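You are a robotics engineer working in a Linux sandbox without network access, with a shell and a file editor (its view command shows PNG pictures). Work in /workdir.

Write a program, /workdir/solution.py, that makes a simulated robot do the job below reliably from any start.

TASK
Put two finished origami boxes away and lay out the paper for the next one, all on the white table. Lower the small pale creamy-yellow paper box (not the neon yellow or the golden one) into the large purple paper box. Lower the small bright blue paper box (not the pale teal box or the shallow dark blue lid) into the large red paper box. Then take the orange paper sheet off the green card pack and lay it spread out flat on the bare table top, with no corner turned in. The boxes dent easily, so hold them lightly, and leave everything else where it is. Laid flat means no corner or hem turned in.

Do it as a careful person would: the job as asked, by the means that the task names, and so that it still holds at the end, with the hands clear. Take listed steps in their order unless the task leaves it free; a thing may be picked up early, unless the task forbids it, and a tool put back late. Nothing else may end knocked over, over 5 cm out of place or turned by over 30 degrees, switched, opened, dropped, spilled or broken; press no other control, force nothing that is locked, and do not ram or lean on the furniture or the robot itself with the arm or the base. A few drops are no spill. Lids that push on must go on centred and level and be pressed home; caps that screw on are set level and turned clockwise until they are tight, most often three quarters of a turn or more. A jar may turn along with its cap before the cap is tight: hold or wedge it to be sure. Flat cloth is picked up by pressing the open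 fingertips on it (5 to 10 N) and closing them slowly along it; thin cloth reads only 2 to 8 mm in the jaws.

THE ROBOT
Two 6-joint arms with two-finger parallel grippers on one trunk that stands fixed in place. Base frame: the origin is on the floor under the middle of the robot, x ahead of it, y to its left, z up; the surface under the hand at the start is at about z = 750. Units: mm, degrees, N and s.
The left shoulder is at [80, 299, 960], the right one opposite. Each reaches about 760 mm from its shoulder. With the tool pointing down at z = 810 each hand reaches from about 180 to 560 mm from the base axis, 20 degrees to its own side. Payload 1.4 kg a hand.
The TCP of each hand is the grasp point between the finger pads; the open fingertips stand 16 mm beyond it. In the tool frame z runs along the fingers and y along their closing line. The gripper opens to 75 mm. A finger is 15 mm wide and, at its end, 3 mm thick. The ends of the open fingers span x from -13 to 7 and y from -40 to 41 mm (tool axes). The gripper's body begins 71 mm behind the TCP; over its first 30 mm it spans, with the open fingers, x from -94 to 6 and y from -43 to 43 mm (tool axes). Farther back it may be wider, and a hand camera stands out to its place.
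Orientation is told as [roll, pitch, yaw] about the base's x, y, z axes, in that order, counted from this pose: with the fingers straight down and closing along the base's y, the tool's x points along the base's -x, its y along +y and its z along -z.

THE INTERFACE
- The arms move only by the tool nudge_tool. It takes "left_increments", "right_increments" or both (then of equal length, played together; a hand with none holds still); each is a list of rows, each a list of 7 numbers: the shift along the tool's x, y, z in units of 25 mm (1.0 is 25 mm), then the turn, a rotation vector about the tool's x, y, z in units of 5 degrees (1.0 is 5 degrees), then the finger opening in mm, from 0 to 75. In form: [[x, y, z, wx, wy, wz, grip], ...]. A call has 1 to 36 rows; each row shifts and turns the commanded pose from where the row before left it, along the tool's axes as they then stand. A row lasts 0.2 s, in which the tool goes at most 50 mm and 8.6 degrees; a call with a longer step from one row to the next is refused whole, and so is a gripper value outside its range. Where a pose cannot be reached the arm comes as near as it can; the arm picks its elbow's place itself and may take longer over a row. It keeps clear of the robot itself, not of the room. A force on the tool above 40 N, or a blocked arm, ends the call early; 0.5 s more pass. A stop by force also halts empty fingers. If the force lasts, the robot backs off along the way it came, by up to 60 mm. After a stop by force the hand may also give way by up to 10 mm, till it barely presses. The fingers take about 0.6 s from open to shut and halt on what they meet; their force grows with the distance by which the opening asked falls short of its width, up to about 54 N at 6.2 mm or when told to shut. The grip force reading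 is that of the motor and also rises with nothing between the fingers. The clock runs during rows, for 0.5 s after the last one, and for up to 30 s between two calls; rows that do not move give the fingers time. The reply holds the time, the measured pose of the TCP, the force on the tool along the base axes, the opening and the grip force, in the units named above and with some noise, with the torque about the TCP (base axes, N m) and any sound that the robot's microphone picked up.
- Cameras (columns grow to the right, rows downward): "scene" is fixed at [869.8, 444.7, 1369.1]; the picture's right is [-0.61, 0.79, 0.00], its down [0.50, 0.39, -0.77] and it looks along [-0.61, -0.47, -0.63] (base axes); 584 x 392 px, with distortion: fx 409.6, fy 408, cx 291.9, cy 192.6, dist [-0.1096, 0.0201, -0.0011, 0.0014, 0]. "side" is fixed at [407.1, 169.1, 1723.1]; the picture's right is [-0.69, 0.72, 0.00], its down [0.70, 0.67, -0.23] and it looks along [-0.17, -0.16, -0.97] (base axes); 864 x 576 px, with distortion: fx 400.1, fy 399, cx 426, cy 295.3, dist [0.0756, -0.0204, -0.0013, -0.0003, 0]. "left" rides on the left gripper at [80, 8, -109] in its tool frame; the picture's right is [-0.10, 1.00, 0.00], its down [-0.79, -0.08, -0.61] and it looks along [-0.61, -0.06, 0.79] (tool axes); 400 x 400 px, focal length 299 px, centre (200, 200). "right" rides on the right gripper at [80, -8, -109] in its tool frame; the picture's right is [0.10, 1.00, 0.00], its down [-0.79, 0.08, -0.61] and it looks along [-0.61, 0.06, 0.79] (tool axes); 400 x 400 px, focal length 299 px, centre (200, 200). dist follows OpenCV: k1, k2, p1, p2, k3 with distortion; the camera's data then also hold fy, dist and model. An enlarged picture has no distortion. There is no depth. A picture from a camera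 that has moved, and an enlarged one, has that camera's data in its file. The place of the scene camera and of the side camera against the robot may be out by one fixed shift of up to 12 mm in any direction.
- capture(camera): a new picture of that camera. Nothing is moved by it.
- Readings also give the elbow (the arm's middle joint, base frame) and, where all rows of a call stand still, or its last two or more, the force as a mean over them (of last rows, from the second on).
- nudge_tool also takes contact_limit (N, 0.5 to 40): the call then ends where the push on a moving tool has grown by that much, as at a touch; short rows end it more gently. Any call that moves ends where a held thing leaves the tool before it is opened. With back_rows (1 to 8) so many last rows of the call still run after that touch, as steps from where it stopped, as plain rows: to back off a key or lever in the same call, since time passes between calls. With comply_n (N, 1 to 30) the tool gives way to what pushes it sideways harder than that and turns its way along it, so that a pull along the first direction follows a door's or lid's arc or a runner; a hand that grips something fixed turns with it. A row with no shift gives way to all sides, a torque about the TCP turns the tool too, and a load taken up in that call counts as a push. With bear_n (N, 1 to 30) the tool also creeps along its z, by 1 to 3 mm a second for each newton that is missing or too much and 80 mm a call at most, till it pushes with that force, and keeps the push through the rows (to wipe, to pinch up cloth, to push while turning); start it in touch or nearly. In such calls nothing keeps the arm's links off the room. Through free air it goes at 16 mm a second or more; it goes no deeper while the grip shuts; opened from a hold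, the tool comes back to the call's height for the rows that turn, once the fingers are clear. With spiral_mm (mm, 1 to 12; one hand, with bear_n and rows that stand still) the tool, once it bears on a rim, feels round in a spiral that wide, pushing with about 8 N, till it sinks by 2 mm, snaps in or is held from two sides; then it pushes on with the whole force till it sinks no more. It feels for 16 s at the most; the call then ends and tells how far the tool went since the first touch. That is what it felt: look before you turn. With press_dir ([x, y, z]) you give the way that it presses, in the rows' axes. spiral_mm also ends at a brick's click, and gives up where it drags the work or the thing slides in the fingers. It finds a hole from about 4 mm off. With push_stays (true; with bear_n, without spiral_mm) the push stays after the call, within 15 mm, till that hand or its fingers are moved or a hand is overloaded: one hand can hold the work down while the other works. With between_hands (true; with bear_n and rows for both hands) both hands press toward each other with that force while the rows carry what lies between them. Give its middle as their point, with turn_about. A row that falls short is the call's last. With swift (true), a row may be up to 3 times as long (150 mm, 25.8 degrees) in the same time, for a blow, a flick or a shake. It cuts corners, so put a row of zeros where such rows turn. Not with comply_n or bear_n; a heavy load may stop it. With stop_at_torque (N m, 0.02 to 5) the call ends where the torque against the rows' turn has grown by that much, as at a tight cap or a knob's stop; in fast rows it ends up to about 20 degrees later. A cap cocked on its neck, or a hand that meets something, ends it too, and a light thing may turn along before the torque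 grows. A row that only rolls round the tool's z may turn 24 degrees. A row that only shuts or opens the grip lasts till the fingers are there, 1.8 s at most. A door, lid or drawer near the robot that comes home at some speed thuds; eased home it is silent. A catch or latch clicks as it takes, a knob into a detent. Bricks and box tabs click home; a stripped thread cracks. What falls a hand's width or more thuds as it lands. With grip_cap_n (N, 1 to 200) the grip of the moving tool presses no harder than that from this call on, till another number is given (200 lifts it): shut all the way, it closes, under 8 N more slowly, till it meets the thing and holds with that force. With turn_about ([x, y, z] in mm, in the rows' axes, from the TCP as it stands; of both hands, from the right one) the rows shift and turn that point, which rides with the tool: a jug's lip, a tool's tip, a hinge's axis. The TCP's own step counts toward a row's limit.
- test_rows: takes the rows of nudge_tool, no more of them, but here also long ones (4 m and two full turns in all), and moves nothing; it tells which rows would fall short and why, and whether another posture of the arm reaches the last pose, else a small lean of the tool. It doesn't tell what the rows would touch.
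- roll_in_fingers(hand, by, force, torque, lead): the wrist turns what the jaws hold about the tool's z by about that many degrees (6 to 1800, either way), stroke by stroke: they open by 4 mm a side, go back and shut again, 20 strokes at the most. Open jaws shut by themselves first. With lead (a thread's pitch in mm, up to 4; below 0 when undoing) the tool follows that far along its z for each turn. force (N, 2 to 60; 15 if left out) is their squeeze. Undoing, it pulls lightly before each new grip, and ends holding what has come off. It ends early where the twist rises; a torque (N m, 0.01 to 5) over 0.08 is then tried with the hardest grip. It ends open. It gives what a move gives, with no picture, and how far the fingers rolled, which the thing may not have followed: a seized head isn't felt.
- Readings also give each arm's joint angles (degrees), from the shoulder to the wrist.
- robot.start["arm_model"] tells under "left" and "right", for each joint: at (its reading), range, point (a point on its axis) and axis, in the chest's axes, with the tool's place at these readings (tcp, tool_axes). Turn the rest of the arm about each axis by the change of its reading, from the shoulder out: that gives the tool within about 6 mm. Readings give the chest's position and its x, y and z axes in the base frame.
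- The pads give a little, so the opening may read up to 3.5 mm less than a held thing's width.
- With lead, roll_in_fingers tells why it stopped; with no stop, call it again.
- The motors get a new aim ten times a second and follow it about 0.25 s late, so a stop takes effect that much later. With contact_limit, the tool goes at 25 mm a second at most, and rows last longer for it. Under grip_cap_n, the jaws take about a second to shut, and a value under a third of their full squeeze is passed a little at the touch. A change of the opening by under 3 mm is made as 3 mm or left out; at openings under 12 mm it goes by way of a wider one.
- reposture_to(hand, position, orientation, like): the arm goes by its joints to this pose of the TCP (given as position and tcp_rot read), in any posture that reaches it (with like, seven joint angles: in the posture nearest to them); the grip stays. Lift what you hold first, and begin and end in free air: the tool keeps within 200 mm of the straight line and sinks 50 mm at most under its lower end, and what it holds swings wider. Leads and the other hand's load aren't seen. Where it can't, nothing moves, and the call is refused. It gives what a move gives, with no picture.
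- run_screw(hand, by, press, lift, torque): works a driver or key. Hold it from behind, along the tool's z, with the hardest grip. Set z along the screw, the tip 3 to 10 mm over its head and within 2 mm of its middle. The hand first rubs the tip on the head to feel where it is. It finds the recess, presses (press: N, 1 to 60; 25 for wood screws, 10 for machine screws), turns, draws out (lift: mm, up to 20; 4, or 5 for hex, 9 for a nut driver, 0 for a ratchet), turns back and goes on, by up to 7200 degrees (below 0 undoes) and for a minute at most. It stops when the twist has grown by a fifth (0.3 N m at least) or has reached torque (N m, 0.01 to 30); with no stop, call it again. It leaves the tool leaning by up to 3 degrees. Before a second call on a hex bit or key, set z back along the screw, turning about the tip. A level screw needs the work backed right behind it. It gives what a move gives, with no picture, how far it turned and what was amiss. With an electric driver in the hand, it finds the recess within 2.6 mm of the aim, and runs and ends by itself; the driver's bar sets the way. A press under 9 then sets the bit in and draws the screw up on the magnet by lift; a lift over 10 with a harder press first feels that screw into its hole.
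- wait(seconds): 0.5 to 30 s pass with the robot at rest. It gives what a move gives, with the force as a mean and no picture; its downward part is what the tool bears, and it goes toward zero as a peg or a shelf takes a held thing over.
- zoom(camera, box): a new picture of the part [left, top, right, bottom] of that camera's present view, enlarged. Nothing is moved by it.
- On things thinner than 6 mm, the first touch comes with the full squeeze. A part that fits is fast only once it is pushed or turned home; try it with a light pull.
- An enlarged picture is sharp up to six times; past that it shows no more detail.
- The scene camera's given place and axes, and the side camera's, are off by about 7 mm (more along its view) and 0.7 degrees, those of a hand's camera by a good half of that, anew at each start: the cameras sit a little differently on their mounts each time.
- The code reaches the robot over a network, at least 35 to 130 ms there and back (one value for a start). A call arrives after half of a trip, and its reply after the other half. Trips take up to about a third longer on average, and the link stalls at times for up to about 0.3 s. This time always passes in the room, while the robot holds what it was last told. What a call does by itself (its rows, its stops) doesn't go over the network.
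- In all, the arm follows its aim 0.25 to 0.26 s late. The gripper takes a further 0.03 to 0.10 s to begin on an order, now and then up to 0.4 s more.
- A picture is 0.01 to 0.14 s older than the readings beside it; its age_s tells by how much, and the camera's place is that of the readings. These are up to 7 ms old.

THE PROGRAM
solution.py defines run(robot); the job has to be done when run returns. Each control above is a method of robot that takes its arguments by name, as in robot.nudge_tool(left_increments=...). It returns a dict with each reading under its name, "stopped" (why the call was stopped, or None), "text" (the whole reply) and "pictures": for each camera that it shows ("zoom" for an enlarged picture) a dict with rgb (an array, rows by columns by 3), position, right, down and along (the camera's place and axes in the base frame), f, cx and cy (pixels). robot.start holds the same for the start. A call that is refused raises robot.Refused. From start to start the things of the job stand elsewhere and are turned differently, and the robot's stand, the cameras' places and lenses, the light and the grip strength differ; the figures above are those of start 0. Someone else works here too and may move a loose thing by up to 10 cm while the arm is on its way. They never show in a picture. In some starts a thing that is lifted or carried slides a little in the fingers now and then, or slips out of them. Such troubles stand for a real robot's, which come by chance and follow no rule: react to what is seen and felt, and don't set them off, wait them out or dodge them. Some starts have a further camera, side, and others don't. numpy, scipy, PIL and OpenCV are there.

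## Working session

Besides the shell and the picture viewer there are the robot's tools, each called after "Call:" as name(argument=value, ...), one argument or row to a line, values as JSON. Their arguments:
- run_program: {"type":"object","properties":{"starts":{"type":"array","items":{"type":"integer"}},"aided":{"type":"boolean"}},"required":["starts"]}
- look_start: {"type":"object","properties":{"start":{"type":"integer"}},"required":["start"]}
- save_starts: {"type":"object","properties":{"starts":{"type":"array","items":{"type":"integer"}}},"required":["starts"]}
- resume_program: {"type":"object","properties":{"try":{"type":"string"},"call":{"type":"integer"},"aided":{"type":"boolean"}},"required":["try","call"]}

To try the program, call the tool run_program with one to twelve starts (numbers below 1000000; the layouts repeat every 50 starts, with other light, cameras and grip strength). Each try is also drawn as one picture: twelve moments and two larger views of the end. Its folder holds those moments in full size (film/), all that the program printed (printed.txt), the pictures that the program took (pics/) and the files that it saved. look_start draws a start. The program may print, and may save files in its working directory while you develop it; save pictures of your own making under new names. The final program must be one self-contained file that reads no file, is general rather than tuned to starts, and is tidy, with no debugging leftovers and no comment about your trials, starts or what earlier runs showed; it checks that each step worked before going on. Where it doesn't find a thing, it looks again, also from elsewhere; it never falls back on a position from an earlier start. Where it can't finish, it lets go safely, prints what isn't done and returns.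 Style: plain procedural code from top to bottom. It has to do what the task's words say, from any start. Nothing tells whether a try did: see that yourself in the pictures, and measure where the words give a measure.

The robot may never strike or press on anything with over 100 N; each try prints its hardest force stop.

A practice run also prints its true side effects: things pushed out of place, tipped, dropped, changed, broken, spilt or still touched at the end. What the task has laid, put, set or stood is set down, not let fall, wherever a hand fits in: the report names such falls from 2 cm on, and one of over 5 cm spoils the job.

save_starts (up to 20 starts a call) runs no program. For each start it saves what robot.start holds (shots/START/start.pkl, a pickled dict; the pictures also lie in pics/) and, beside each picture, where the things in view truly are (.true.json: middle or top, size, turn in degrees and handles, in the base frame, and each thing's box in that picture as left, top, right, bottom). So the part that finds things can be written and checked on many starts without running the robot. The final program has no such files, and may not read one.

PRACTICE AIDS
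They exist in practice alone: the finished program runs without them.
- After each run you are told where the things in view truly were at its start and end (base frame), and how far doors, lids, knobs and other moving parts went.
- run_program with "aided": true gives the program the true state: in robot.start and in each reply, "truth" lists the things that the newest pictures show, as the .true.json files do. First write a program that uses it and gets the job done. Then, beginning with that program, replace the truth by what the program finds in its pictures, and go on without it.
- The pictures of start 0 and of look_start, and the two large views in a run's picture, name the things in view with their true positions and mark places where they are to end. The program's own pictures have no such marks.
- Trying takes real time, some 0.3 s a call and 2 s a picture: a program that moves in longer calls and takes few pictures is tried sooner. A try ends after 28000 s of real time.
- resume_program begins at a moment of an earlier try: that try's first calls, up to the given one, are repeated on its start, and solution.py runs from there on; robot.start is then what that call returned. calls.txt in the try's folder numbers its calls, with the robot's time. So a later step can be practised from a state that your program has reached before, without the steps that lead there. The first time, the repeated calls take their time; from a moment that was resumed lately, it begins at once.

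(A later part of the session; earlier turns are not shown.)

```bash
cd /workdir; python3 -c "
import pickle,json
s=pickle.load(open('shots/0/start.pkl','rb'))
for k,v in s.items():
    if k=='pictures':
        for c,p in v.items(): print(c,{a:(b if a!='rgb' else b.shape) for a,b in p.items()})
    else: print(k,repr(v))
"
python3 - <<'E'
import json,glob,os,pickle
for i in range(20):
    T={}
    for f in glob.glob(f'/workdir/shots/{i}/pics/*.true.json'):
        for t in json.load(open(f))['things']: T[t['name']]=t
    s=pickle.load(open(f'/workdir/shots/{i}/start.pkl','rb'))
    print(i,list(s['pictures']),s['left_position'],s['right_position'],s.get('chest position'))
    for n,t in T.items():
        if 'button' in n or 'eraser' in n: continue
        print('    ',n,t.get('centre',t.get('top')),t.get('size'),t.get('yaw'),t.get('tilt'),t.get('corners',''))
E
```

```text
stopped None
text 'time_s: 0.0\nleft_position: [301.2, 290.4, 1030.7]\nleft_tcp_rot: [0.0, -0.1, 0.0]\nleft_force: [-0.6, 0.8, 0.6]\nleft_moment: [0.01, -0.02, -0.04]\nleft_grip_width: 75.0\nleft_grip_force: 0.1\nleft_joint angles: [1.9, 3.8, 0.0, 89.1, 87.1, 90.0, 2.0]\nleft_elbow: [97.0, 299.3, 1223.1]\nright_position: [271.6, -28.4, 977.7]\nright_tcp_rot: [0.1, -0.3, 0.3]\nright_force: [0.1, -0.5, 0.9]\nright_moment: [0.05, 0.03, 0.02]\nright_grip_width: 75.0\nright_grip_force: 0.1\nright_joint angles: [46.8, 22.3, 0.0, 78.3, 79.2, 90.1, 46.5]\nright_elbow: [141.9, -212.1, 1204.1]\nchest position: [0.1, 0.1, 960.1]\nchest axes: [[1.0, 0.0, 0.0], [0.0, 1.0, 0.0], [0.0, 0.0, 1.0]]'
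time_s 0.0
left_position [301.2, 290.4, 1030.7]
left_tcp_rot [0.0, -0.1, 0.0]
left_force [-0.6, 0.8, 0.6]
left_moment [0.01, -0.02, -0.04]
left_grip_width 75.0
left_grip_force 0.1
left_joint angles [1.9, 3.8, 0.0, 89.1, 87.1, 90.0, 2.0]
left_elbow [97.0, 299.3, 1223.1]
right_position [271.6, -28.4, 977.7]
right_tcp_rot [0.1, -0.3, 0.3]
right_force [0.1, -0.5, 0.9]
right_moment [0.05, 0.03, 0.02]
right_grip_width 75.0
right_grip_force 0.1
right_joint angles [46.8, 22.3, 0.0, 78.3, 79.2, 90.1, 46.5]
right_elbow [141.9, -212.1, 1204.1]
chest position [0.1, 0.1, 960.1]
chest axes [[1.0, 0.0, 0.0], [0.0, 1.0, 0.0], [0.0, 0.0, 1.0]]
scene {'position': array([ 869.8,  444.7, 1369.1]), 'right': array([-0.6113,  0.7914,  0.    ]), 'down': array([ 0.5017,  0.3875, -0.7734]), 'along': array([-0.6121, -0.4728, -0.6339]), 'f': 409.6, 'cx': 291.9, 'cy': 192.6, 'fy': 408.0, 'dist': array([-0.1096,  0.0201, -0.0011,  0.0014,  0.    ]), 'model': 'radial', 'age_s': 0.083, 'rgb': (392, 584, 3)}
right {'position': array([ 191.4,  -37.7, 1086.6]), 'right': array([-0.102 ,  0.9948,  0.0012]), 'down': array([0.7839, 0.0796, 0.6158]), 'along': array([ 0.6124,  0.0638, -0.788 ]), 'f': 299.4, 'cx': 200.0, 'cy': 200.0, 'age_s': 0.031, 'rgb': (400, 400, 3)}
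left {'position': array([ 221.2,  297.1, 1139.1]), 'right': array([ 9.800e-02,  9.952e-01, -4.000e-04]), 'down': array([ 0.7865, -0.0771,  0.6128]), 'along': array([ 0.6098, -0.0603, -0.7903]), 'f': 299.4, 'cx': 200.0, 'cy': 200.0, 'age_s': 0.041, 'rgb': (400, 400, 3)}
side {'position': array([ 407.1,  169.1, 1723.1]), 'right': array([-0.6934,  0.7206,  0.    ]), 'down': array([ 0.7013,  0.6748, -0.23  ]), 'along': array([-0.1657, -0.1595, -0.9732]), 'f': 400.1, 'cx': 426.0, 'cy': 295.3, 'fy': 399.0, 'dist': array([ 0.0756, -0.0204, -0.0013, -0.0003,  0.    ]), 'model': 'radial', 'age_s': 0.116, 'rgb': (576, 864, 3)}
arm_model {'left': {'at': [1.93, 3.79, 0.0, 89.1, 87.05, 89.98, 1.95], 'range': [[-148.0, 173.0], [-88.0, 118.0], [0.0, 0.0], [2.0, 175.0], [-88.0, 88.0], [2.0, 178.0], [-118.0, 118.0]], 'point': [[60.0, 300.0, -40.9], [80.0, 299.3, 0.0], [80.0, 299.3, 0.0], [97.4, 298.7, 263.4], [345.0, 290.4, 311.0], [384.5, 289.0, 237.1], [345.1, 290.4, 201.7]], 'axis': [[0.0, 0.0, -1.0], [0.0337, 0.9994, 0.0], [0.0, 0.0, 0.0], [0.0337, 0.9994, 0.0], [0.0337, 0.9994, 0.0], [0.9994, -0.0337, 0.0011], [-0.0011, 0.0004, 1.0]], 'slides': [False, False, False, False, False, False, False], 'tcp': [301.2, 290.3, 70.7], 'tool_axes': [[-1.0, -0.0003, -0.0011], [-0.0003, 1.0, -0.0004], [0.0011, -0.0004, -1.0]]}, 'right': {'at': [46.84, 22.29, 0.0, 78.3, 79.16, 90.14, 46.54], 'range': [[-148.0, 173.0], [-88.0, 118.0], [0.0, 0.0], [2.0, 175.0], [-88.0, 88.0], [2.0, 178.0], [-118.0, 118.0]], 'point': [[60.0, -300.0, -40.9], [73.7, -285.4, 0.0], [73.7, -285.4, 0.0], [142.2, -212.4, 244.3], [314.4, -28.7, 258.3], [341.7, 0.4, 184.4], [314.9, -28.4, 149.0]], 'axis': [[0.0, 0.0, 1.0], [-0.7294, 0.6841, 0.0], [0.0, 0.0, 0.0], [-0.7294, 0.6841, 0.0], [-0.7294, 0.6841, 0.0], [-0.6841, -0.7294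, -0.0045], [0.0049, 0.0015, -1.0]], 'slides': [False, False, False, False, False, False, False], 'tcp': [271.5, -28.4, 17.7], 'tool_axes': [[-1.0, -0.0051, -0.0049], [-0.0051, 1.0, 0.0015], [0.0049, 0.0015, -1.0]]}}
0 ['scene', 'right', 'left', 'side'] [301.2, 290.4, 1030.7] [271.6, -28.4, 977.7] [0.1, 0.1, 960.1]
     pale yellow paper box [602.0, 231.0, 788.0] [53.0, 55.0, 26.0] -65.0 0 
     purple large paper box [280.0, 197.0, 768.0] [74.0, 75.0, 36.0] 167.0 0 
     blue paper box [566.0, 233.0, 763.0] [56.0, 55.0, 26.0] -64.0 0 
     red large paper box [437.0, 150.0, 768.0] [75.0, 74.0, 36.0] -47.0 0 
     orange paper sheet [360.0, -80.0, 763.0] None None None [[440.0, -150.0, 763.0], [430.0, 0.0, 763.0], [280.0, -10.0, 763.0], [290.0, -160.0, 763.0]]
     white craft table [490.0, 0.0, 750.0] [1440.0, 540.0] -90.0 None 
     sealed card pack [360.0, -80.0, 756.0] [212.0, 150.0, 13.0] -90.0 0 
     pale green paper sheet [570.0, 0.0, 751.0] None None None [[648.0, 72.0, 750.0], [498.0, 78.0, 752.0], [492.0, -72.0, 754.0], [641.0, -78.0, 750.0]]
1 ['scene', 'right', 'left', 'side'] [280.9, 275.9, 1018.4] [272.7, -26.1, 978.1] [0.1, 0.2, 960.0]
     pale yellow paper box [652.0, 231.0, 788.0] [53.0, 55.0, 26.0] -65.0 0 
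     purple large paper box [369.0, 316.0, 768.0] [74.0, 75.0, 36.0] -97.0 0 
     blue paper box [616.0, 233.0, 763.0] [56.0, 55.0, 26.0] -64.0 0 
     red large paper box [471.0, 191.0, 768.0] [75.0, 74.0, 36.0] -146.0 0 
     orange paper sheet [410.0, -80.0, 763.0] None None None [[490.0, -150.0, 763.0], [480.0, 0.0, 763.0], [330.0, -10.0, 763.0], [340.0, -160.0, 763.0]]
     white craft table [540.0, 0.0, 750.0] [1440.0, 540.0] -90.0 None 
     sealed card pack [410.0, -80.0, 756.0] [212.0, 150.0, 13.0] -90.0 0 
     pale green paper sheet [620.0, 0.0, 751.0] None None None [[698.0, 72.0, 750.0], [548.0, 78.0, 752.0], [542.0, -72.0, 754.0], [691.0, -78.0, 750.0]]
2 ['scene', 'right', 'left', 'side'] [299.8, 254.8, 977.2] [272.2, -28.3, 977.5] [-0.0, -0.2, 960.1]
     pale yellow paper box [602.0, 231.0, 788.0] [53.0, 55.0, 26.0] -65.0 0 
     purple large paper box [384.0, 279.0, 768.0] [74.0, 75.0, 36.0] 119.0 0 
     blue paper box [566.0, 233.0, 763.0] [56.0, 55.0, 26.0] -64.0 0 
     red large paper box [283.0, 149.0, 768.0] [75.0, 74.0, 36.0] 63.0 0 
     orange paper sheet [360.0, -80.0, 763.0] None None None [[440.0, -150.0, 763.0], [430.0, 0.0, 763.0], [280.0, -10.0, 763.0], [290.0, -160.0, 763.0]]
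     white craft table [490.0, 0.0, 750.0] [1440.0, 540.0] -90.0 None 
     sealed card pack [360.0, -80.0, 756.0] [212.0, 150.0, 13.0] -90.0 0 
     pale green paper sheet [570.0, 0.0, 751.0] None None None [[648.0, 72.0, 750.0], [498.0, 78.0, 752.0], [492.0, -72.0, 754.0], [641.0, -78.0, 750.0]]
     neon yellow paper box [646.0, 212.0, 763.0] [59.0, 62.0, 26.0] -62.0 0 
3 ['scene', 'right', 'left', 'side'] [272.8, 9.9, 978.9] [263.4, -296.8, 1017.1] [-0.1, 0.1, 960.2]
     pale yellow paper box [589.0, -262.0, 788.0] [53.0, 55.0, 26.0] -110.0 0 
     purple large paper box [479.0, -173.0, 768.0] [74.0, 75.0, 36.0] -62.0 0 
     blue paper box [565.0, -235.0, 763.0] [56.0, 55.0, 26.0] -109.0 0 
     red large paper box [351.0, 12.0, 768.0] [75.0, 74.0, 36.0] 136.0 0 
     orange paper sheet [198.0, -311.0, 763.0] None None None [[205.0, -417.0, 763.0], [304.0, -304.0, 763.0], [191.0, -205.0, 763.0], [92.0, -319.0, 763.0]]
     white craft table [347.0, -346.0, 750.0] [1440.0, 540.0] -135.0 None 
     sealed card pack [198.0, -311.0, 756.0] [212.0, 150.0, 13.0] -135.0 0 
     pale green paper sheet [403.0, -403.0, 751.0] None None None [[509.0, -407.0, 750.0], [407.0, -297.0, 752.0], [297.0, -398.0, 754.0], [398.0, -509.0, 750.0]]
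     pale teal paper box [546.0, -458.0, 788.0] [54.0, 53.0, 26.0] -93.0 0 
     golden yellow paper box [441.0, -557.0, 763.0] [54.0, 53.0, 26.0] -180.0 0 
     green paper box [514.0, -488.0, 763.0] [56.0, 54.0, 26.0] -166.0 0 
     hot pink paper box [571.0, -416.0, 763.0] [56.0, 55.0, 26.0] -152.0 0 
     bone folder [195.0, -626.0, 753.0] [150.0, 21.0, 6.0] -51.0 0 
     neon yellow paper box [606.0, -306.0, 763.0] [59.0, 62.0, 26.0] -107.0 0 
4 ['scene', 'right', 'left', 'side'] [355.2, 269.4, 977.3] [270.5, -43.9, 977.5] [-0.0, 0.1, 959.8]
     pale yellow paper box [652.0, 231.0, 788.0] [53.0, 55.0, 26.0] -65.0 0 
     purple large paper box [389.0, 399.0, 768.0] [74.0, 75.0, 36.0] -55.0 0 
     blue paper box [616.0, 233.0, 763.0] [56.0, 55.0, 26.0] -64.0 0 
     red large paper box [339.0, 129.0, 768.0] [75.0, 74.0, 36.0] -63.0 0 
     orange paper sheet [410.0, -80.0, 763.0] None None None [[490.0, -150.0, 763.0], [480.0, 0.0, 763.0], [330.0, -10.0, 763.0], [340.0, -160.0, 763.0]]
     white craft table [540.0, 0.0, 750.0] [1440.0, 540.0] -90.0 None 
     sealed card pack [410.0, -80.0, 756.0] [212.0, 150.0, 13.0] -90.0 0 
     neon yellow paper box [696.0, 212.0, 763.0] [59.0, 62.0, 26.0] -62.0 0 
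     pale green paper sheet [620.0, 0.0, 751.0] None None None [[698.0, 72.0, 750.0], [548.0, 78.0, 752.0], [542.0, -72.0, 754.0], [691.0, -78.0, 750.0]]
5 ['scene', 'right', 'left', 'side'] [272.7, 35.6, 979.3] [268.8, -289.5, 976.8] [0.1, 0.0, 959.8]
     pale yellow paper box [624.0, -297.0, 788.0] [53.0, 55.0, 26.0] -110.0 0 
     purple large paper box [660.0, 17.0, 768.0] [74.0, 75.0, 36.0] -11.0 0 
     blue paper box [600.0, -271.0, 763.0] [56.0, 55.0, 26.0] -109.0 0 
     red large paper box [455.0, -37.0, 768.0] [75.0, 74.0, 36.0] -178.0 0 
     orange paper sheet [233.0, -346.0, 763.0] None None None [[241.0, -452.0, 763.0], [339.0, -339.0, 763.0], [226.0, -241.0, 763.0], [128.0, -354.0, 763.0]]
     white craft table [382.0, -382.0, 750.0] [1440.0, 540.0] -135.0 None 
     sealed card pack [233.0, -346.0, 756.0] [212.0, 150.0, 13.0] -135.0 0 
     pale green paper sheet [438.0, -438.0, 751.0] None None None [[544.0, -443.0, 750.0], [443.0, -332.0, 752.0], [332.0, -434.0, 754.0], [434.0, -544.0, 750.0]]
     pale teal paper box [582.0, -494.0, 788.0] [54.0, 53.0, 26.0] -93.0 0 
     golden yellow paper box [476.0, -592.0, 763.0] [54.0, 53.0, 26.0] -180.0 0 
     green paper box [549.0, -524.0, 763.0] [56.0, 54.0, 26.0] -166.0 0 
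     bone folder [230.0, -661.0, 753.0] [150.0, 21.0, 6.0] -51.0 0 
     hot pink paper box [606.0, -452.0, 763.0] [56.0, 55.0, 26.0] -152.0 0 
     neon yellow paper box [642.0, -342.0, 763.0] [59.0, 62.0, 26.0] -107.0 0 
6 ['scene', 'right', 'left', 'side'] [259.7, 295.0, 976.8] [309.2, -372.1, 972.4] [0.1, 0.0, 960.0]
     pale yellow paper box [602.0, 181.0, 788.0] [53.0, 55.0, 26.0] -65.0 0 
     purple large paper box [287.0, 472.0, 768.0] [74.0, 75.0, 36.0] -117.0 0 
     blue paper box [566.0, 183.0, 763.0] [56.0, 55.0, 26.0] -64.0 0 
     red large paper box [430.0, 295.0, 768.0] [75.0, 74.0, 36.0] -171.0 0 
     orange paper sheet [360.0, -130.0, 763.0] None None None [[440.0, -200.0, 763.0], [430.0, -50.0, 763.0], [280.0, -60.0, 763.0], [290.0, -210.0, 763.0]]
     white craft table [490.0, -50.0, 750.0] [1440.0, 540.0] -90.0 None 
     sealed card pack [360.0, -130.0, 756.0] [212.0, 150.0, 13.0] -90.0 0 
     bone folder [580.0, -355.0, 753.0] [150.0, 21.0, 6.0] -6.0 0 
7 ['scene', 'right', 'left', 'side'] [273.3, 6.3, 978.8] [335.5, -365.7, 977.6] [-0.1, -0.2, 959.9]
     pale yellow paper box [589.0, -262.0, 788.0] [53.0, 55.0, 26.0] -110.0 0 
     purple large paper box [413.0, 59.0, 768.0] [74.0, 75.0, 36.0] -118.0 0 
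     blue paper box [565.0, -235.0, 763.0] [56.0, 55.0, 26.0] -109.0 0 
     red large paper box [429.0, -103.0, 768.0] [75.0, 74.0, 36.0] -64.0 0 
     orange paper sheet [198.0, -311.0, 763.0] None None None [[205.0, -417.0, 763.0], [304.0, -304.0, 763.0], [191.0, -205.0, 763.0], [92.0, -319.0, 763.0]]
     white craft table [346.0, -346.0, 750.0] [1440.0, 540.0] -135.0 None 
     pale green paper sheet [403.0, -403.0, 751.0] None None None [[509.0, -407.0, 750.0], [407.0, -297.0, 752.0], [297.0, -398.0, 754.0], [398.0, -509.0, 750.0]]
     sealed card pack [198.0, -311.0, 756.0] [212.0, 150.0, 13.0] -135.0 0 
     pale teal paper box [546.0, -459.0, 788.0] [54.0, 53.0, 26.0] -93.0 0 
     green paper box [514.0, -489.0, 763.0] [56.0, 54.0, 26.0] -166.0 0 
     golden yellow paper box [440.0, -557.0, 763.0] [54.0, 53.0, 26.0] -180.0 0 
     hot pink paper box [571.0, -416.0, 763.0] [56.0, 55.0, 26.0] -152.0 0 
     neon yellow paper box [606.0, -307.0, 763.0] [59.0, 62.0, 26.0] -107.0 0 
     bone folder [194.0, -626.0, 753.0] [150.0, 21.0, 6.0] -51.0 0 
     white paper lid [565.0, -651.0, 759.0] [60.0, 60.0, 18.0] -144.0 0 
8 ['scene', 'right', 'left', 'side'] [294.3, 301.0, 976.9] [273.2, -0.7, 977.8] [-0.1, -0.1, 959.9]
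     pale yellow paper box [652.0, 231.0, 788.0] [53.0, 55.0, 26.0] -65.0 0 
     purple large paper box [320.0, 408.0, 768.0] [74.0, 75.0, 36.0] -8.0 0 
     blue paper box [616.0, 233.0, 763.0] [56.0, 55.0, 26.0] -64.0 0 
     red large paper box [441.0, 251.0, 768.0] [75.0, 74.0, 36.0] 147.0 0 
     orange paper sheet [410.0, -80.0, 763.0] None None None [[490.0, -150.0, 763.0], [480.0, 0.0, 763.0], [330.0, -10.0, 763.0], [340.0, -160.0, 763.0]]
     white craft table [540.0, 0.0, 750.0] [1440.0, 540.0] -90.0 None 
     sealed card pack [410.0, -80.0, 756.0] [212.0, 150.0, 13.0] -90.0 0 
     pale green paper sheet [620.0, 0.0, 751.0] None None None [[698.0, 72.0, 750.0], [548.0, 78.0, 752.0], [542.0, -72.0, 754.0], [691.0, -78.0, 750.0]]
9 ['scene', 'right', 'left', 'side'] [272.1, 38.2, 979.0] [313.8, -237.9, 977.4] [0.1, -0.1, 959.7]
     pale yellow paper box [589.0, -191.0, 788.0] [53.0, 55.0, 26.0] -110.0 0 
     purple large paper box [500.0, 60.0, 768.0] [74.0, 75.0, 36.0] -38.0 0 
     blue paper box [565.0, -165.0, 763.0] [56.0, 55.0, 26.0] -109.0 0 
     red large paper box [398.0, 4.0, 768.0] [75.0, 74.0, 36.0] -167.0 0 
     orange paper sheet [198.0, -240.0, 763.0] None None None [[205.0, -346.0, 763.0], [304.0, -233.0, 763.0], [191.0, -135.0, 763.0], [92.0, -248.0, 763.0]]
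     white craft table [347.0, -276.0, 750.0] [1440.0, 540.0] -135.0 None 
     sealed card pack [198.0, -240.0, 756.0] [212.0, 150.0, 13.0] -135.0 0 
     pale green paper sheet [403.0, -332.0, 751.0] None None None [[509.0, -336.0, 750.0], [407.0, -226.0, 752.0], [297.0, -328.0, 754.0], [398.0, -438.0, 750.0]]
     pale teal paper box [546.0, -388.0, 788.0] [54.0, 53.0, 26.0] -93.0 0 
     green paper box [514.0, -418.0, 763.0] [56.0, 54.0, 26.0] -166.0 0 
     golden yellow paper box [440.0, -486.0, 763.0] [54.0, 53.0, 26.0] -180.0 0 
     hot pink paper box [571.0, -346.0, 763.0] [56.0, 55.0, 26.0] -152.0 0 
     neon yellow paper box [606.0, -236.0, 763.0] [59.0, 62.0, 26.0] -107.0 0 
     bone folder [195.0, -555.0, 753.0] [150.0, 21.0, 6.0] -51.0 0 
10 ['scene', 'right', 'left', 'side'] [263.0, 325.4, 976.6] [313.8, -352.5, 974.3] [-0.1, -0.0, 960.1]
     pale yellow paper box [652.0, 231.0, 788.0] [53.0, 55.0, 26.0] -65.0 0 
     purple large paper box [458.0, 547.0, 768.0] [74.0, 75.0, 36.0] 65.0 0 
     blue paper box [616.0, 233.0, 763.0] [56.0, 55.0, 26.0] -64.0 0 
     red large paper box [335.0, 397.0, 768.0] [75.0, 74.0, 36.0] 108.0 0 
     orange paper sheet [410.0, -80.0, 763.0] None None None [[490.0, -150.0, 763.0], [480.0, 0.0, 763.0], [330.0, -10.0, 763.0], [340.0, -160.0, 763.0]]
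     white craft table [540.0, 0.0, 750.0] [1440.0, 540.0] -90.0 None 
     sealed card pack [410.0, -80.0, 756.0] [212.0, 150.0, 13.0] -90.0 0 
     bone folder [630.0, -305.0, 753.0] [150.0, 21.0, 6.0] -6.0 0 
11 ['scene', 'right', 'left', 'side'] [271.3, -35.0, 979.1] [236.3, -353.2, 976.3] [-0.1, -0.0, 960.1]
     pale yellow paper box [554.0, -297.0, 788.0] [53.0, 55.0, 26.0] -110.0 0 
     purple large paper box [395.0, -115.0, 768.0] [74.0, 75.0, 36.0] 154.0 0 
     blue paper box [530.0, -271.0, 763.0] [56.0, 55.0, 26.0] -109.0 0 
     red large paper box [218.0, -150.0, 768.0] [75.0, 74.0, 36.0] -41.0 0 
     orange paper sheet [163.0, -346.0, 763.0] None None None [[170.0, -452.0, 763.0], [269.0, -339.0, 763.0], [155.0, -241.0, 763.0], [57.0, -354.0, 763.0]]
     white craft table [311.0, -382.0, 750.0] [1440.0, 540.0] -135.0 None 
     sealed card pack [163.0, -346.0, 756.0] [212.0, 150.0, 13.0] -135.0 0 
     pale green paper sheet [367.0, -438.0, 751.0] None None None [[473.0, -443.0, 750.0], [372.0, -332.0, 752.0], [262.0, -434.0, 754.0], [363.0, -544.0, 750.0]]
     pale teal paper box [511.0, -494.0, 788.0] [54.0, 53.0, 26.0] -93.0 0 
     golden yellow paper box [405.0, -592.0, 763.0] [54.0, 53.0, 26.0] -180.0 0 
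     green paper box [478.0, -524.0, 763.0] [56.0, 54.0, 26.0] -166.0 0 
     bone folder [159.0, -661.0, 753.0] [150.0, 21.0, 6.0] -51.0 0 
     hot pink paper box [536.0, -452.0, 763.0] [56.0, 55.0, 26.0] -152.0 0 
     neon yellow paper box [571.0, -342.0, 763.0] [59.0, 62.0, 26.0] -107.0 0 
12 ['scene', 'right', 'left', 'side'] [293.8, 260.8, 977.0] [266.3, -62.3, 977.6] [0.0, 0.0, 960.2]
     pale yellow paper box [652.0, 231.0, 788.0] [53.0, 55.0, 26.0] -65.0 0 
     purple large paper box [437.0, 294.0, 768.0] [74.0, 75.0, 36.0] -25.0 0 
     blue paper box [616.0, 233.0, 763.0] [56.0, 55.0, 26.0] -64.0 0 
     red large paper box [363.0, 118.0, 768.0] [75.0, 74.0, 36.0] 68.0 0 
     orange paper sheet [410.0, -80.0, 763.0] None None None [[490.0, -150.0, 763.0], [480.0, 0.0, 763.0], [330.0, -10.0, 763.0], [340.0, -160.0, 763.0]]
     white craft table [540.0, 0.0, 750.0] [1440.0, 540.0] -90.0 None 
     sealed card pack [410.0, -80.0, 756.0] [212.0, 150.0, 13.0] -90.0 0 
     pale green paper sheet [620.0, 0.0, 751.0] None None None [[698.0, 72.0, 750.0], [548.0, 78.0, 752.0], [542.0, -72.0, 754.0], [691.0, -78.0, 750.0]]
13 ['scene', 'right', 'left', 'side'] [272.0, 3.8, 979.3] [274.4, -284.8, 977.0] [0.1, 0.1, 960.1]
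     pale yellow paper box [589.0, -262.0, 788.0] [53.0, 55.0, 26.0] -110.0 0 
     purple large paper box [472.0, 44.0, 768.0] [74.0, 75.0, 36.0] 179.0 0 
     blue paper box [565.0, -235.0, 763.0] [56.0, 55.0, 26.0] -109.0 0 
     red large paper box [339.0, -196.0, 768.0] [75.0, 74.0, 36.0] 67.0 0 
     orange paper sheet [198.0, -311.0, 763.0] None None None [[205.0, -417.0, 763.0], [304.0, -304.0, 763.0], [191.0, -205.0, 763.0], [92.0, -319.0, 763.0]]
     white craft table [347.0, -346.0, 750.0] [1440.0, 540.0] -135.0 None 
     sealed card pack [198.0, -311.0, 756.0] [212.0, 150.0, 13.0] -135.0 0 
     pale green paper sheet [403.0, -403.0, 751.0] None None None [[509.0, -407.0, 750.0], [407.0, -297.0, 752.0], [297.0, -398.0, 754.0], [398.0, -509.0, 750.0]]
     pale teal paper box [546.0, -458.0, 788.0] [54.0, 53.0, 26.0] -93.0 0 
     green paper box [514.0, -488.0, 763.0] [56.0, 54.0, 26.0] -166.0 0 
     golden yellow paper box [441.0, -557.0, 763.0] [54.0, 53.0, 26.0] -180.0 0 
     hot pink paper box [571.0, -416.0, 763.0] [56.0, 55.0, 26.0] -152.0 0 
     neon yellow paper box [606.0, -306.0, 763.0] [59.0, 62.0, 26.0] -107.0 0 
     bone folder [195.0, -626.0, 753.0] [150.0, 21.0, 6.0] -51.0 0 
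14 ['scene', 'right', 'left', 'side'] [264.9, 291.8, 977.1] [270.6, 23.8, 978.0] [0.0, -0.0, 960.0]
     pale yellow paper box [652.0, 231.0, 788.0] [53.0, 55.0, 26.0] -65.0 0 
     purple large paper box [464.0, 626.0, 768.0] [74.0, 75.0, 36.0] -67.0 0 
     blue paper box [616.0, 233.0, 763.0] [56.0, 55.0, 26.0] -64.0 0 
     red large paper box [389.0, 335.0, 768.0] [75.0, 74.0, 36.0] -25.0 0 
     orange paper sheet [410.0, -80.0, 763.0] None None None [[490.0, -150.0, 763.0], [480.0, 0.0, 763.0], [330.0, -10.0, 763.0], [340.0, -160.0, 763.0]]
     white craft table [540.0, 0.0, 750.0] [1440.0, 540.0] -90.0 None 
     sealed card pack [410.0, -80.0, 756.0] [212.0, 150.0, 13.0] -90.0 0 
     pale green paper sheet [620.0, 0.0, 751.0] None None None [[698.0, 72.0, 750.0], [548.0, 78.0, 752.0], [542.0, -72.0, 754.0], [691.0, -78.0, 750.0]]
15 ['scene', 'right', 'left', 'side'] [271.0, -32.3, 978.9] [253.8, -303.9, 1010.6] [0.2, 0.1, 960.0]
     pale yellow paper box [589.0, -262.0, 788.0] [53.0, 55.0, 26.0] -110.0 0 
     purple large paper box [332.0, -44.0, 768.0] [74.0, 75.0, 36.0] 12.0 0 
     blue paper box [565.0, -235.0, 763.0] [56.0, 55.0, 26.0] -109.0 0 
     red large paper box [453.0, -180.0, 768.0] [75.0, 74.0, 36.0] 38.0 0 
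     orange paper sheet [198.0, -311.0, 763.0] None None None [[205.0, -417.0, 763.0], [304.0, -304.0, 763.0], [191.0, -205.0, 763.0], [92.0, -319.0, 763.0]]
     white craft table [347.0, -346.0, 750.0] [1440.0, 540.0] -135.0 None 
     sealed card pack [198.0, -311.0, 756.0] [212.0, 150.0, 13.0] -135.0 0 
     pale green paper sheet [403.0, -403.0, 751.0] None None None [[509.0, -407.0, 750.0], [407.0, -297.0, 752.0], [297.0, -398.0, 754.0], [398.0, -509.0, 750.0]]
     pale teal paper box [546.0, -458.0, 788.0] [54.0, 53.0, 26.0] -93.0 0 
     golden yellow paper box [441.0, -557.0, 763.0] [54.0, 53.0, 26.0] -180.0 0 
     green paper box [514.0, -488.0, 763.0] [56.0, 54.0, 26.0] -166.0 0 
     bone folder [195.0, -626.0, 753.0] [150.0, 21.0, 6.0] -51.0 0 
     hot pink paper box [571.0, -416.0, 763.0] [56.0, 55.0, 26.0] -152.0 0 
     neon yellow paper box [606.0, -306.0, 763.0] [59.0, 62.0, 26.0] -107.0 0 
16 ['scene', 'right', 'left', 'side'] [264.3, 293.1, 976.1] [271.6, -17.8, 977.8] [-0.2, -0.0, 959.9]
     pale yellow paper box [602.0, 281.0, 788.0] [53.0, 55.0, 26.0] -65.0 0 
     purple large paper box [446.0, 357.0, 768.0] [74.0, 75.0, 36.0] -34.0 0 
     blue paper box [566.0, 283.0, 763.0] [56.0, 55.0, 26.0] -64.0 0 
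     red large paper box [314.0, 148.0, 768.0] [75.0, 74.0, 36.0] -147.0 0 
     orange paper sheet [360.0, -30.0, 763.0] None None None [[440.0, -100.0, 763.0], [430.0, 50.0, 763.0], [280.0, 40.0, 763.0], [290.0, -110.0, 763.0]]
     white craft table [490.0, 50.0, 750.0] [1440.0, 540.0] -90.0 None 
     sealed card pack [360.0, -30.0, 756.0] [212.0, 150.0, 13.0] -90.0 0 
     pale green paper sheet [570.0, 50.0, 751.0] None None None [[648.0, 122.0, 750.0], [498.0, 128.0, 752.0], [492.0, -22.0, 754.0], [641.0, -28.0, 750.0]]
     bone folder [580.0, -255.0, 753.0] [150.0, 21.0, 6.0] -6.0 0 
     neon yellow paper box [646.0, 262.0, 763.0] [59.0, 62.0, 26.0] -62.0 0 
17 ['scene', 'right', 'left', 'side'] [317.4, 237.4, 977.3] [270.1, -43.3, 977.5] [-0.0, -0.0, 960.1]
     pale yellow paper box [652.0, 231.0, 788.0] [53.0, 55.0, 26.0] -65.0 0 
     purple large paper box [420.0, 265.0, 768.0] [74.0, 75.0, 36.0] -152.0 0 
     blue paper box [616.0, 233.0, 763.0] [56.0, 55.0, 26.0] -64.0 0 
     red large paper box [393.0, 123.0, 768.0] [75.0, 74.0, 36.0] 77.0 0 
     orange paper sheet [410.0, -80.0, 763.0] None None None [[490.0, -150.0, 763.0], [480.0, 0.0, 763.0], [330.0, -10.0, 763.0], [340.0, -160.0, 763.0]]
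     white craft table [540.0, 0.0, 750.0] [1440.0, 540.0] -90.0 None 
     sealed card pack [410.0, -80.0, 756.0] [212.0, 150.0, 13.0] -90.0 0 
     pale green paper sheet [620.0, 0.0, 751.0] None None None [[698.0, 72.0, 750.0], [548.0, 78.0, 752.0], [542.0, -72.0, 754.0], [691.0, -78.0, 750.0]]
     neon yellow paper box [695.0, 212.0, 763.0] [59.0, 62.0, 26.0] -62.0 0 
18 ['scene', 'right', 'left', 'side'] [319.8, 271.8, 977.3] [265.6, -64.0, 977.5] [-0.0, -0.0, 960.3]
     pale yellow paper box [602.0, 181.0, 788.0] [53.0, 55.0, 26.0] -65.0 0 
     purple large paper box [386.0, 309.0, 768.0] [74.0, 75.0, 36.0] -4.0 0 
     blue paper box [566.0, 183.0, 763.0] [56.0, 55.0, 26.0] -64.0 0 
     red large paper box [436.0, 136.0, 768.0] [75.0, 74.0, 36.0] -18.0 0 
     orange paper sheet [360.0, -130.0, 763.0] None None None [[440.0, -200.0, 763.0], [430.0, -50.0, 763.0], [280.0, -60.0, 763.0], [290.0, -210.0, 763.0]]
     white craft table [490.0, -50.0, 750.0] [1440.0, 540.0] -90.0 None 
     sealed card pack [360.0, -130.0, 756.0] [212.0, 150.0, 13.0] -90.0 0 
     pale green paper sheet [570.0, -50.0, 751.0] None None None [[648.0, 22.0, 750.0], [498.0, 28.0, 752.0], [492.0, -122.0, 754.0], [641.0, -128.0, 750.0]]
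19 ['scene', 'right', 'left', 'side'] [270.6, 7.5, 977.7] [281.9, -362.2, 1023.1] [0.1, -0.1, 960.2]
     pale yellow paper box [589.0, -332.0, 788.0] [53.0, 55.0, 26.0] -110.0 0 
     purple large paper box [626.0, 15.0, 768.0] [74.0, 75.0, 36.0] 21.0 0 
     blue paper box [565.0, -306.0, 763.0] [56.0, 55.0, 26.0] -109.0 0 
     red large paper box [452.0, -32.0, 768.0] [75.0, 74.0, 36.0] -177.0 0 
     orange paper sheet [198.0, -382.0, 763.0] None None None [[205.0, -488.0, 763.0], [304.0, -374.0, 763.0], [191.0, -276.0, 763.0], [92.0, -389.0, 763.0]]
     white craft table [346.0, -417.0, 750.0] [1440.0, 540.0] -135.0 None 
     sealed card pack [198.0, -382.0, 756.0] [212.0, 150.0, 13.0] -135.0 0 
     pale green paper sheet [403.0, -473.0, 751.0] None None None [[509.0, -478.0, 750.0], [407.0, -367.0, 752.0], [297.0, -469.0, 754.0], [398.0, -579.0, 750.0]]
     pale teal paper box [546.0, -529.0, 788.0] [54.0, 53.0, 26.0] -93.0 0 
     green paper box [514.0, -559.0, 763.0] [56.0, 54.0, 26.0] -166.0 0 
     golden yellow paper box [440.0, -627.0, 763.0] [54.0, 53.0, 26.0] -180.0 0 
     hot pink paper box [571.0, -487.0, 763.0] [56.0, 55.0, 26.0] -152.0 0 
     neon yellow paper box [606.0, -377.0, 763.0] [59.0, 62.0, 26.0] -107.0 0 
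     bone folder [194.0, -697.0, 753.0] [150.0, 21.0, 6.0] -51.0 0 
```

Call:
save_starts(
  starts=[40,41,42,43,44,45,46,47,48,49,50,51,52,53,54,55,56,57,58,59],
)

```text
shots/40: start.pkl, pics/000_scene.true.json, pics/000_right.true.json, pics/000_left.true.json, pics/000_side.true.json
shots/41: start.pkl, pics/000_scene.true.json, pics/000_right.true.json, pics/000_left.true.json, pics/000_side.true.json
shots/42: start.pkl, pics/000_scene.true.json, pics/000_right.true.json, pics/000_left.true.json, pics/000_side.true.json
shots/43: start.pkl, pics/000_scene.true.json, pics/000_right.true.json, pics/000_left.true.json, pics/000_side.true.json
shots/44: start.pkl, pics/000_scene.true.json, pics/000_right.true.json, pics/000_left.true.json, pics/000_side.true.json
shots/45: start.pkl, pics/000_scene.true.json, pics/000_right.true.json, pics/000_left.true.json, pics/000_side.true.json
shots/46: start.pkl, pics/000_scene.true.json, pics/000_right.true.json, pics/000_left.true.json, pics/000_side.true.json
shots/47: start.pkl, pics/000_scene.true.json, pics/000_right.true.json, pics/000_left.true.json, pics/000_side.true.json
shots/48: start.pkl, pics/000_scene.true.json, pics/000_right.true.json, pics/000_left.true.json, pics/000_side.true.json
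shots/49: start.pkl, pics/000_scene.true.json, pics/000_right.true.json, pics/000_left.true.json, pics/000_side.true.json
shots/50: start.pkl, pics/000_scene.true.json, pics/000_right.true.json, pics/000_left.true.json, pics/000_side.true.json
shots/51: start.pkl, pics/000_scene.true.json, pics/000_right.true.json, pics/000_left.true.json, pics/000_side.true.json
shots/52: start.pkl, pics/000_scene.true.json, pics/000_right.true.json, pics/000_left.true.json, pics/000_side.true.json
shots/53: start.pkl, pics/000_scene.true.json, pics/000_right.true.json, pics/000_left.true.json, pics/000_side.true.json
shots/54: start.pkl, pics/000_scene.true.json, pics/000_right.true.json, pics/000_left.true.json, pics/000_side.true.json
shots/55: start.pkl, pics/000_scene.true.json, pics/000_right.true.json, pics/000_left.true.json, pics/000_side.true.json
shots/56: start.pkl, pics/000_scene.true.json, pics/000_right.true.json, pics/000_left.true.json, pics/000_side.true.json
shots/57: start.pkl, pics/000_scene.true.json, pics/000_right.true.json, pics/000_left.true.json, pics/000_side.true.json
shots/58: start.pkl, pics/000_scene.true.json, pics/000_right.true.json, pics/000_left.true.json, pics/000_side.true.json
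shots/59: start.pkl, pics/000_scene.true.json, pics/000_right.true.json, pics/000_left.true.json, pics/000_side.true.json
```

```bash
cd /workdir; mkdir -p dev; cat > dev/tab.py <<'E'
import json,glob,os,pickle,numpy as np
def truth(i):
    T={}
    for f in glob.glob(f'/workdir/shots/{i}/pics/*.true.json'):
        for t in json.load(open(f))['things']: T[t['name']]=t
    return T
def start(i): return pickle.load(open(f'/workdir/shots/{i}/start.pkl','rb'))
if __name__=='__main__':
  for i in range(60):
    T=truth(i); s=start(i)
    tb=T['white craft table']; a=np.radians(tb['yaw']+90); R=np.array([[np.cos(a),-np.sin(a)],[np.sin(a),np.cos(a)]])
    loc=lambda n: np.round(R.T@(np.array(T[n]['centre'][:2])-tb['top'][:2])).astype(int).tolist() if n in T else None
    c=lambda n: [int(x) for x in T[n]['centre'][:2]] if n in T else None
    print(i,'S' if 'side' in s['pictures'] else '-',tb['top'][:2],tb['yaw'],'Y',c('pale yellow paper box'),'P',c('purple large paper box'),'R',c('red large paper box'),'O',c('orange paper sheet'),'| P',loc('purple large paper box'),'R',loc('red large paper box'),'g' if 'pale green paper sheet' in T else '-', s['pictures']['scene']['position'].round())
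E
python3 dev/tab.py
```

```text
0 S [490.0, 0.0] -90.0 Y [602, 231] P [280, 197] R [437, 150] O [360, -80] | P [-210, 197] R [-53, 150] g [ 870.  445. 1369.]
1 S [540.0, 0.0] -90.0 Y [652, 231] P [369, 316] R [471, 191] O [410, -80] | P [-171, 316] R [-69, 191] g [ 860. -457. 1319.]
2 S [490.0, 0.0] -90.0 Y [602, 231] P [384, 279] R [283, 149] O [360, -80] | P [-106, 279] R [-207, 149] g [ 858. -401. 1338.]
3 S [347.0, -346.0] -135.0 Y [589, -262] P [479, -173] R [351, 12] O [198, -311] | P [-29, 216] R [-250, 256] g [ 894. -332. 1417.]
4 S [540.0, 0.0] -90.0 Y [652, 231] P [389, 399] R [339, 129] O [410, -80] | P [-151, 399] R [-201, 129] g [ 874.  496. 1470.]
5 S [382.0, -382.0] -135.0 Y [624, -297] P [660, 17] R [455, -37] O [233, -346] | P [-86, 479] R [-192, 296] g [1064.   28. 1405.]
6 S [490.0, -50.0] -90.0 Y [602, 181] P [287, 472] R [430, 295] O [360, -130] | P [-203, 522] R [-60, 345] - [ 548.  712. 1567.]
7 S [346.0, -346.0] -135.0 Y [589, -262] P [413, 59] R [429, -103] O [198, -311] | P [-239, 334] R [-113, 231] g [ 604.  279. 1511.]
8 S [540.0, 0.0] -90.0 Y [652, 231] P [320, 408] R [441, 251] O [410, -80] | P [-220, 408] R [-99, 251] g [ 804.  408. 1588.]
9 S [347.0, -276.0] -135.0 Y [589, -191] P [500, 60] R [398, 4] O [198, -240] | P [-129, 346] R [-162, 234] g [1083.  418. 1565.]
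10 S [540.0, 0.0] -90.0 Y [652, 231] P [458, 547] R [335, 397] O [410, -80] | P [-82, 547] R [-205, 397] - [ 333.  718. 1649.]
11 S [311.0, -382.0] -135.0 Y [554, -297] P [395, -115] R [218, -150] O [163, -346] | P [-129, 248] R [-230, 98] g [1131.  205. 1505.]
12 S [540.0, 0.0] -90.0 Y [652, 231] P [437, 294] R [363, 118] O [410, -80] | P [-103, 294] R [-177, 118] g [ 732. -505. 1360.]
13 S [347.0, -346.0] -135.0 Y [589, -262] P [472, 44] R [339, -196] O [198, -311] | P [-187, 364] R [-112, 100] g [ 942.  -46. 1425.]
14 S [540.0, 0.0] -90.0 Y [652, 231] P [464, 626] R [389, 335] O [410, -80] | P [-76, 626] R [-151, 335] g [ 794.  812. 1536.]
15 S [347.0, -346.0] -135.0 Y [589, -262] P [332, -44] R [453, -180] O [198, -311] | P [-224, 203] R [-42, 192] g [ 746.  672. 1483.]
16 S [490.0, 50.0] -90.0 Y [602, 281] P [446, 357] R [314, 148] O [360, -30] | P [-44, 307] R [-176, 98] g [ 840.  424. 1458.]
17 S [540.0, 0.0] -90.0 Y [652, 231] P [420, 265] R [393, 123] O [410, -80] | P [-120, 265] R [-147, 123] g [ 929. -237. 1440.]
18 S [490.0, -50.0] -90.0 Y [602, 181] P [386, 309] R [436, 136] O [360, -130] | P [-104, 359] R [-54, 186] g [ 706.  499. 1483.]
19 S [346.0, -417.0] -135.0 Y [589, -332] P [626, 15] R [452, -32] O [198, -382] | P [-107, 503] R [-197, 347] g [ 675.  255. 1588.]
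20 S [540.0, 0.0] -90.0 Y [652, 231] P [413, 338] R [300, 162] O [410, -80] | P [-127, 338] R [-240, 162] g [ 934.  -87. 1478.]
21 S [490.0, 0.0] -90.0 Y [602, 231] P [349, 351] R [427, 90] O [360, -80] | P [-141, 351] R [-63, 90] g [ 625. -468. 1451.]
22 S [490.0, 0.0] -90.0 Y [602, 231] P [408, 562] R [422, 237] O [360, -80] | P [-82, 562] R [-68, 237] g [ 673.  783. 1538.]
23 S [490.0, 0.0] -90.0 Y [602, 231] P [447, 296] R [309, 132] O [360, -80] | P [-43, 296] R [-181, 132] g [ 699. -363. 1494.]
24 S [540.0, 0.0] -90.0 Y [652, 231] P [327, 143] R [478, 182] O [410, -80] | P [-213, 143] R [-62, 182] g [ 621.  667. 1360.]
25 S [347.0, -346.0] -135.0 Y [589, -262] P [525, -90] R [330, -61] O [198, -311] | P [-55, 307] R [-214, 190] g [ 708.  187. 1475.]
26 S [490.0, -50.0] -90.0 Y [602, 181] P [369, 347] R [437, 130] O [360, -130] | P [-121, 397] R [-53, 180] g [ 853. -366. 1432.]
27 S [490.0, 0.0] -90.0 Y [602, 231] P [317, 256] R [355, 107] O [360, -80] | P [-173, 256] R [-135, 107] g [ 645. -568. 1344.]
28 S [540.0, 50.0] -90.0 Y [652, 281] P [478, 380] R [406, 244] O [410, -30] | P [-62, 330] R [-134, 194] g [ 483.  583. 1566.]
29 S [540.0, -50.0] -90.0 Y [652, 181] P [444, 453] R [318, 249] O [410, -130] | P [-96, 503] R [-222, 299] g [ 530.  698. 1533.]
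30 S [490.0, -50.0] -90.0 Y [602, 181] P [390, 484] R [341, 380] O [360, -130] | P [-100, 534] R [-149, 430] g [ 866.  502. 1556.]
31 S [440.0, 0.0] -90.0 Y [552, 231] P [322, 409] R [370, 175] O [310, -80] | P [-118, 409] R [-70, 175] g [ 830.  344. 1546.]
32 S [490.0, 50.0] -90.0 Y [602, 281] P [343, 435] R [433, 179] O [360, -30] | P [-147, 385] R [-57, 129] g [ 659.  568. 1568.]
33 S [440.0, 0.0] -90.0 Y [552, 231] P [289, 423] R [333, 249] O [310, -80] | P [-151, 423] R [-107, 249] g [ 729. -444. 1444.]
34 S [490.0, 50.0] -90.0 Y [602, 281] P [355, 491] R [425, 177] O [360, -30] | P [-135, 441] R [-65, 127] g [ 682. -478. 1414.]
35 S [382.0, -311.0] -135.0 Y [624, -226] P [468, 110] R [469, -64] O [233, -276] | P [-237, 359] R [-113, 236] g [ 932.  249. 1330.]
36 S [382.0, -311.0] -135.0 Y [624, -226] P [463, -153] R [346, -39] O [233, -276] | P [-54, 169] R [-218, 167] g [ 597.  485. 1566.]
37 S [490.0, -50.0] -90.0 Y [602, 181] P [253, 166] R [419, 187] O [360, -130] | P [-237, 216] R [-71, 237] g [ 852.  170. 1523.]
38 S [490.0, 0.0] -90.0 Y [602, 231] P [467, 247] R [364, 137] O [360, -80] | P [-23, 247] R [-126, 137] g [ 885.  187. 1497.]
39 S [540.0, 50.0] -90.0 Y [652, 281] P [437, 286] R [325, 172] O [410, -30] | P [-103, 236] R [-215, 122] g [ 872.  493. 1421.]
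40 S [540.0, 0.0] -90.0 Y [652, 231] P [514, 277] R [444, 171] O [410, -80] | P [-26, 277] R [-96, 171] g [ 669. -883. 1497.]
41 S [540.0, 0.0] -90.0 Y [652, 231] P [340, 175] R [478, 207] O [410, -80] | P [-200, 175] R [-62, 207] g [ 907. -149. 1527.]
42 S [346.0, -346.0] -135.0 Y [589, -262] P [655, 140] R [421, -30] O [198, -311] | P [-125, 562] R [-170, 276] g [1704.  449. 1728.]
43 S [490.0, 0.0] -90.0 Y [602, 231] P [469, 349] R [441, 95] O [360, -80] | P [-21, 349] R [-49, 95] g [ 877.  926. 1505.]
44 S [490.0, 0.0] -90.0 Y [602, 231] P [309, 444] R [337, 267] O [360, -80] | P [-181, 444] R [-153, 267] g [ 848. -373. 1447.]
45 S [346.0, -346.0] -135.0 Y [589, -262] P [528, -54] R [419, 34] O [198, -311] | P [-78, 335] R [-217, 320] g [ 936.  -59. 1367.]
46 S [311.0, -311.0] -135.0 Y [554, -226] P [566, 234] R [356, -34] O [163, -276] | P [-205, 566] R [-164, 228] g [1157.  278. 1831.]
47 S [490.0, 0.0] -90.0 Y [602, 231] P [370, 491] R [379, 299] O [360, -80] | P [-120, 491] R [-111, 299] - [ 780.  751. 1432.]
48 S [490.0, 50.0] -90.0 Y [602, 281] P [375, 515] R [461, 238] O [360, -30] | P [-115, 465] R [-29, 188] g [ 689.  925. 1828.]
49 S [540.0, -50.0] -90.0 Y [652, 181] P [466, 173] R [286, 75] O [410, -130] | P [-74, 223] R [-254, 125] g [ 781. -835. 1654.]
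50 S [490.0, 0.0] -90.0 Y [602, 231] P [280, 197] R [437, 150] O [360, -80] | P [-210, 197] R [-53, 150] g [ 767. -659. 1747.]
51 S [540.0, 0.0] -90.0 Y [652, 231] P [369, 316] R [471, 191] O [410, -80] | P [-171, 316] R [-69, 191] g [ 930. -257. 1434.]
52 S [490.0, 0.0] -90.0 Y [602, 231] P [384, 279] R [283, 149] O [360, -80] | P [-106, 279] R [-207, 149] g [ 668. -421. 1488.]
53 S [346.0, -346.0] -135.0 Y [589, -262] P [479, -173] R [351, 12] O [198, -311] | P [-28, 216] R [-250, 257] g [ 880. -283. 1446.]
54 S [540.0, 0.0] -90.0 Y [652, 231] P [389, 399] R [339, 129] O [410, -80] | P [-151, 399] R [-201, 129] g [ 909.  587. 1347.]
55 S [382.0, -382.0] -135.0 Y [624, -297] P [660, 17] R [455, -37] O [233, -346] | P [-86, 479] R [-192, 296] g [ 821.   59. 1630.]
56 S [490.0, -50.0] -90.0 Y [602, 181] P [287, 472] R [430, 295] O [360, -130] | P [-203, 522] R [-60, 345] g [ 652.  734. 1487.]
57 S [347.0, -346.0] -135.0 Y [589, -262] P [413, 60] R [429, -103] O [198, -311] | P [-240, 334] R [-114, 230] g [ 700.  348. 1371.]
58 S [540.0, 0.0] -90.0 Y [652, 231] P [320, 408] R [441, 251] O [410, -80] | P [-220, 408] R [-99, 251] g [ 680.  971. 1678.]
59 S [347.0, -276.0] -135.0 Y [589, -191] P [500, 60] R [398, 4] O [198, -240] | P [-129, 346] R [-162, 234] g [ 882. -165. 1498.]
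```

```bash
cd /workdir; cat > dev/mont.py <<'E'
import sys,cv2,numpy as np
sys.path.insert(0,'/workdir/dev')
from tab import *
def mont(ims,cols,w,h,labels=None):
    out=[]
    for k,im in enumerate(ims):
        s=min(w/im.shape[1],h/im.shape[0]); r=cv2.resize(im,None,fx=s,fy=s,interpolation=cv2.INTER_AREA if s<1 else cv2.INTER_CUBIC)
        c=np.zeros((h,w,3),np.uint8); c[:min(h,r.shape[0]),:min(w,r.shape[1])]=r[:h,:w]
        if labels: cv2.putText(c,str(labels[k]),(4,16),0,.55,(255,0,0),2)
        out.append(c)
    while len(out)%cols: out.append(np.zeros((h,w,3),np.uint8))
    return np.vstack([np.hstack(out[i:i+cols]) for i in range(0,len(out),cols)])
def save(p,im): cv2.imwrite(p,im[...,::-1])
if __name__=='__main__':
    cam=sys.argv[1]; ids=[int(a) for a in sys.argv[2:]]
    save('/workdir/dev/m_%s.png'%cam,mont([start(i)['pictures'][cam]['rgb'] for i in ids],3,620,420,ids))
E
python3 dev/mont.py scene 1 2 3 4 5 6 7 10 11 42 46 49; python3 dev/mont.py side 1 2 3 4 5 6 7 10 11 42 46 49
```

```text
(no output)
```

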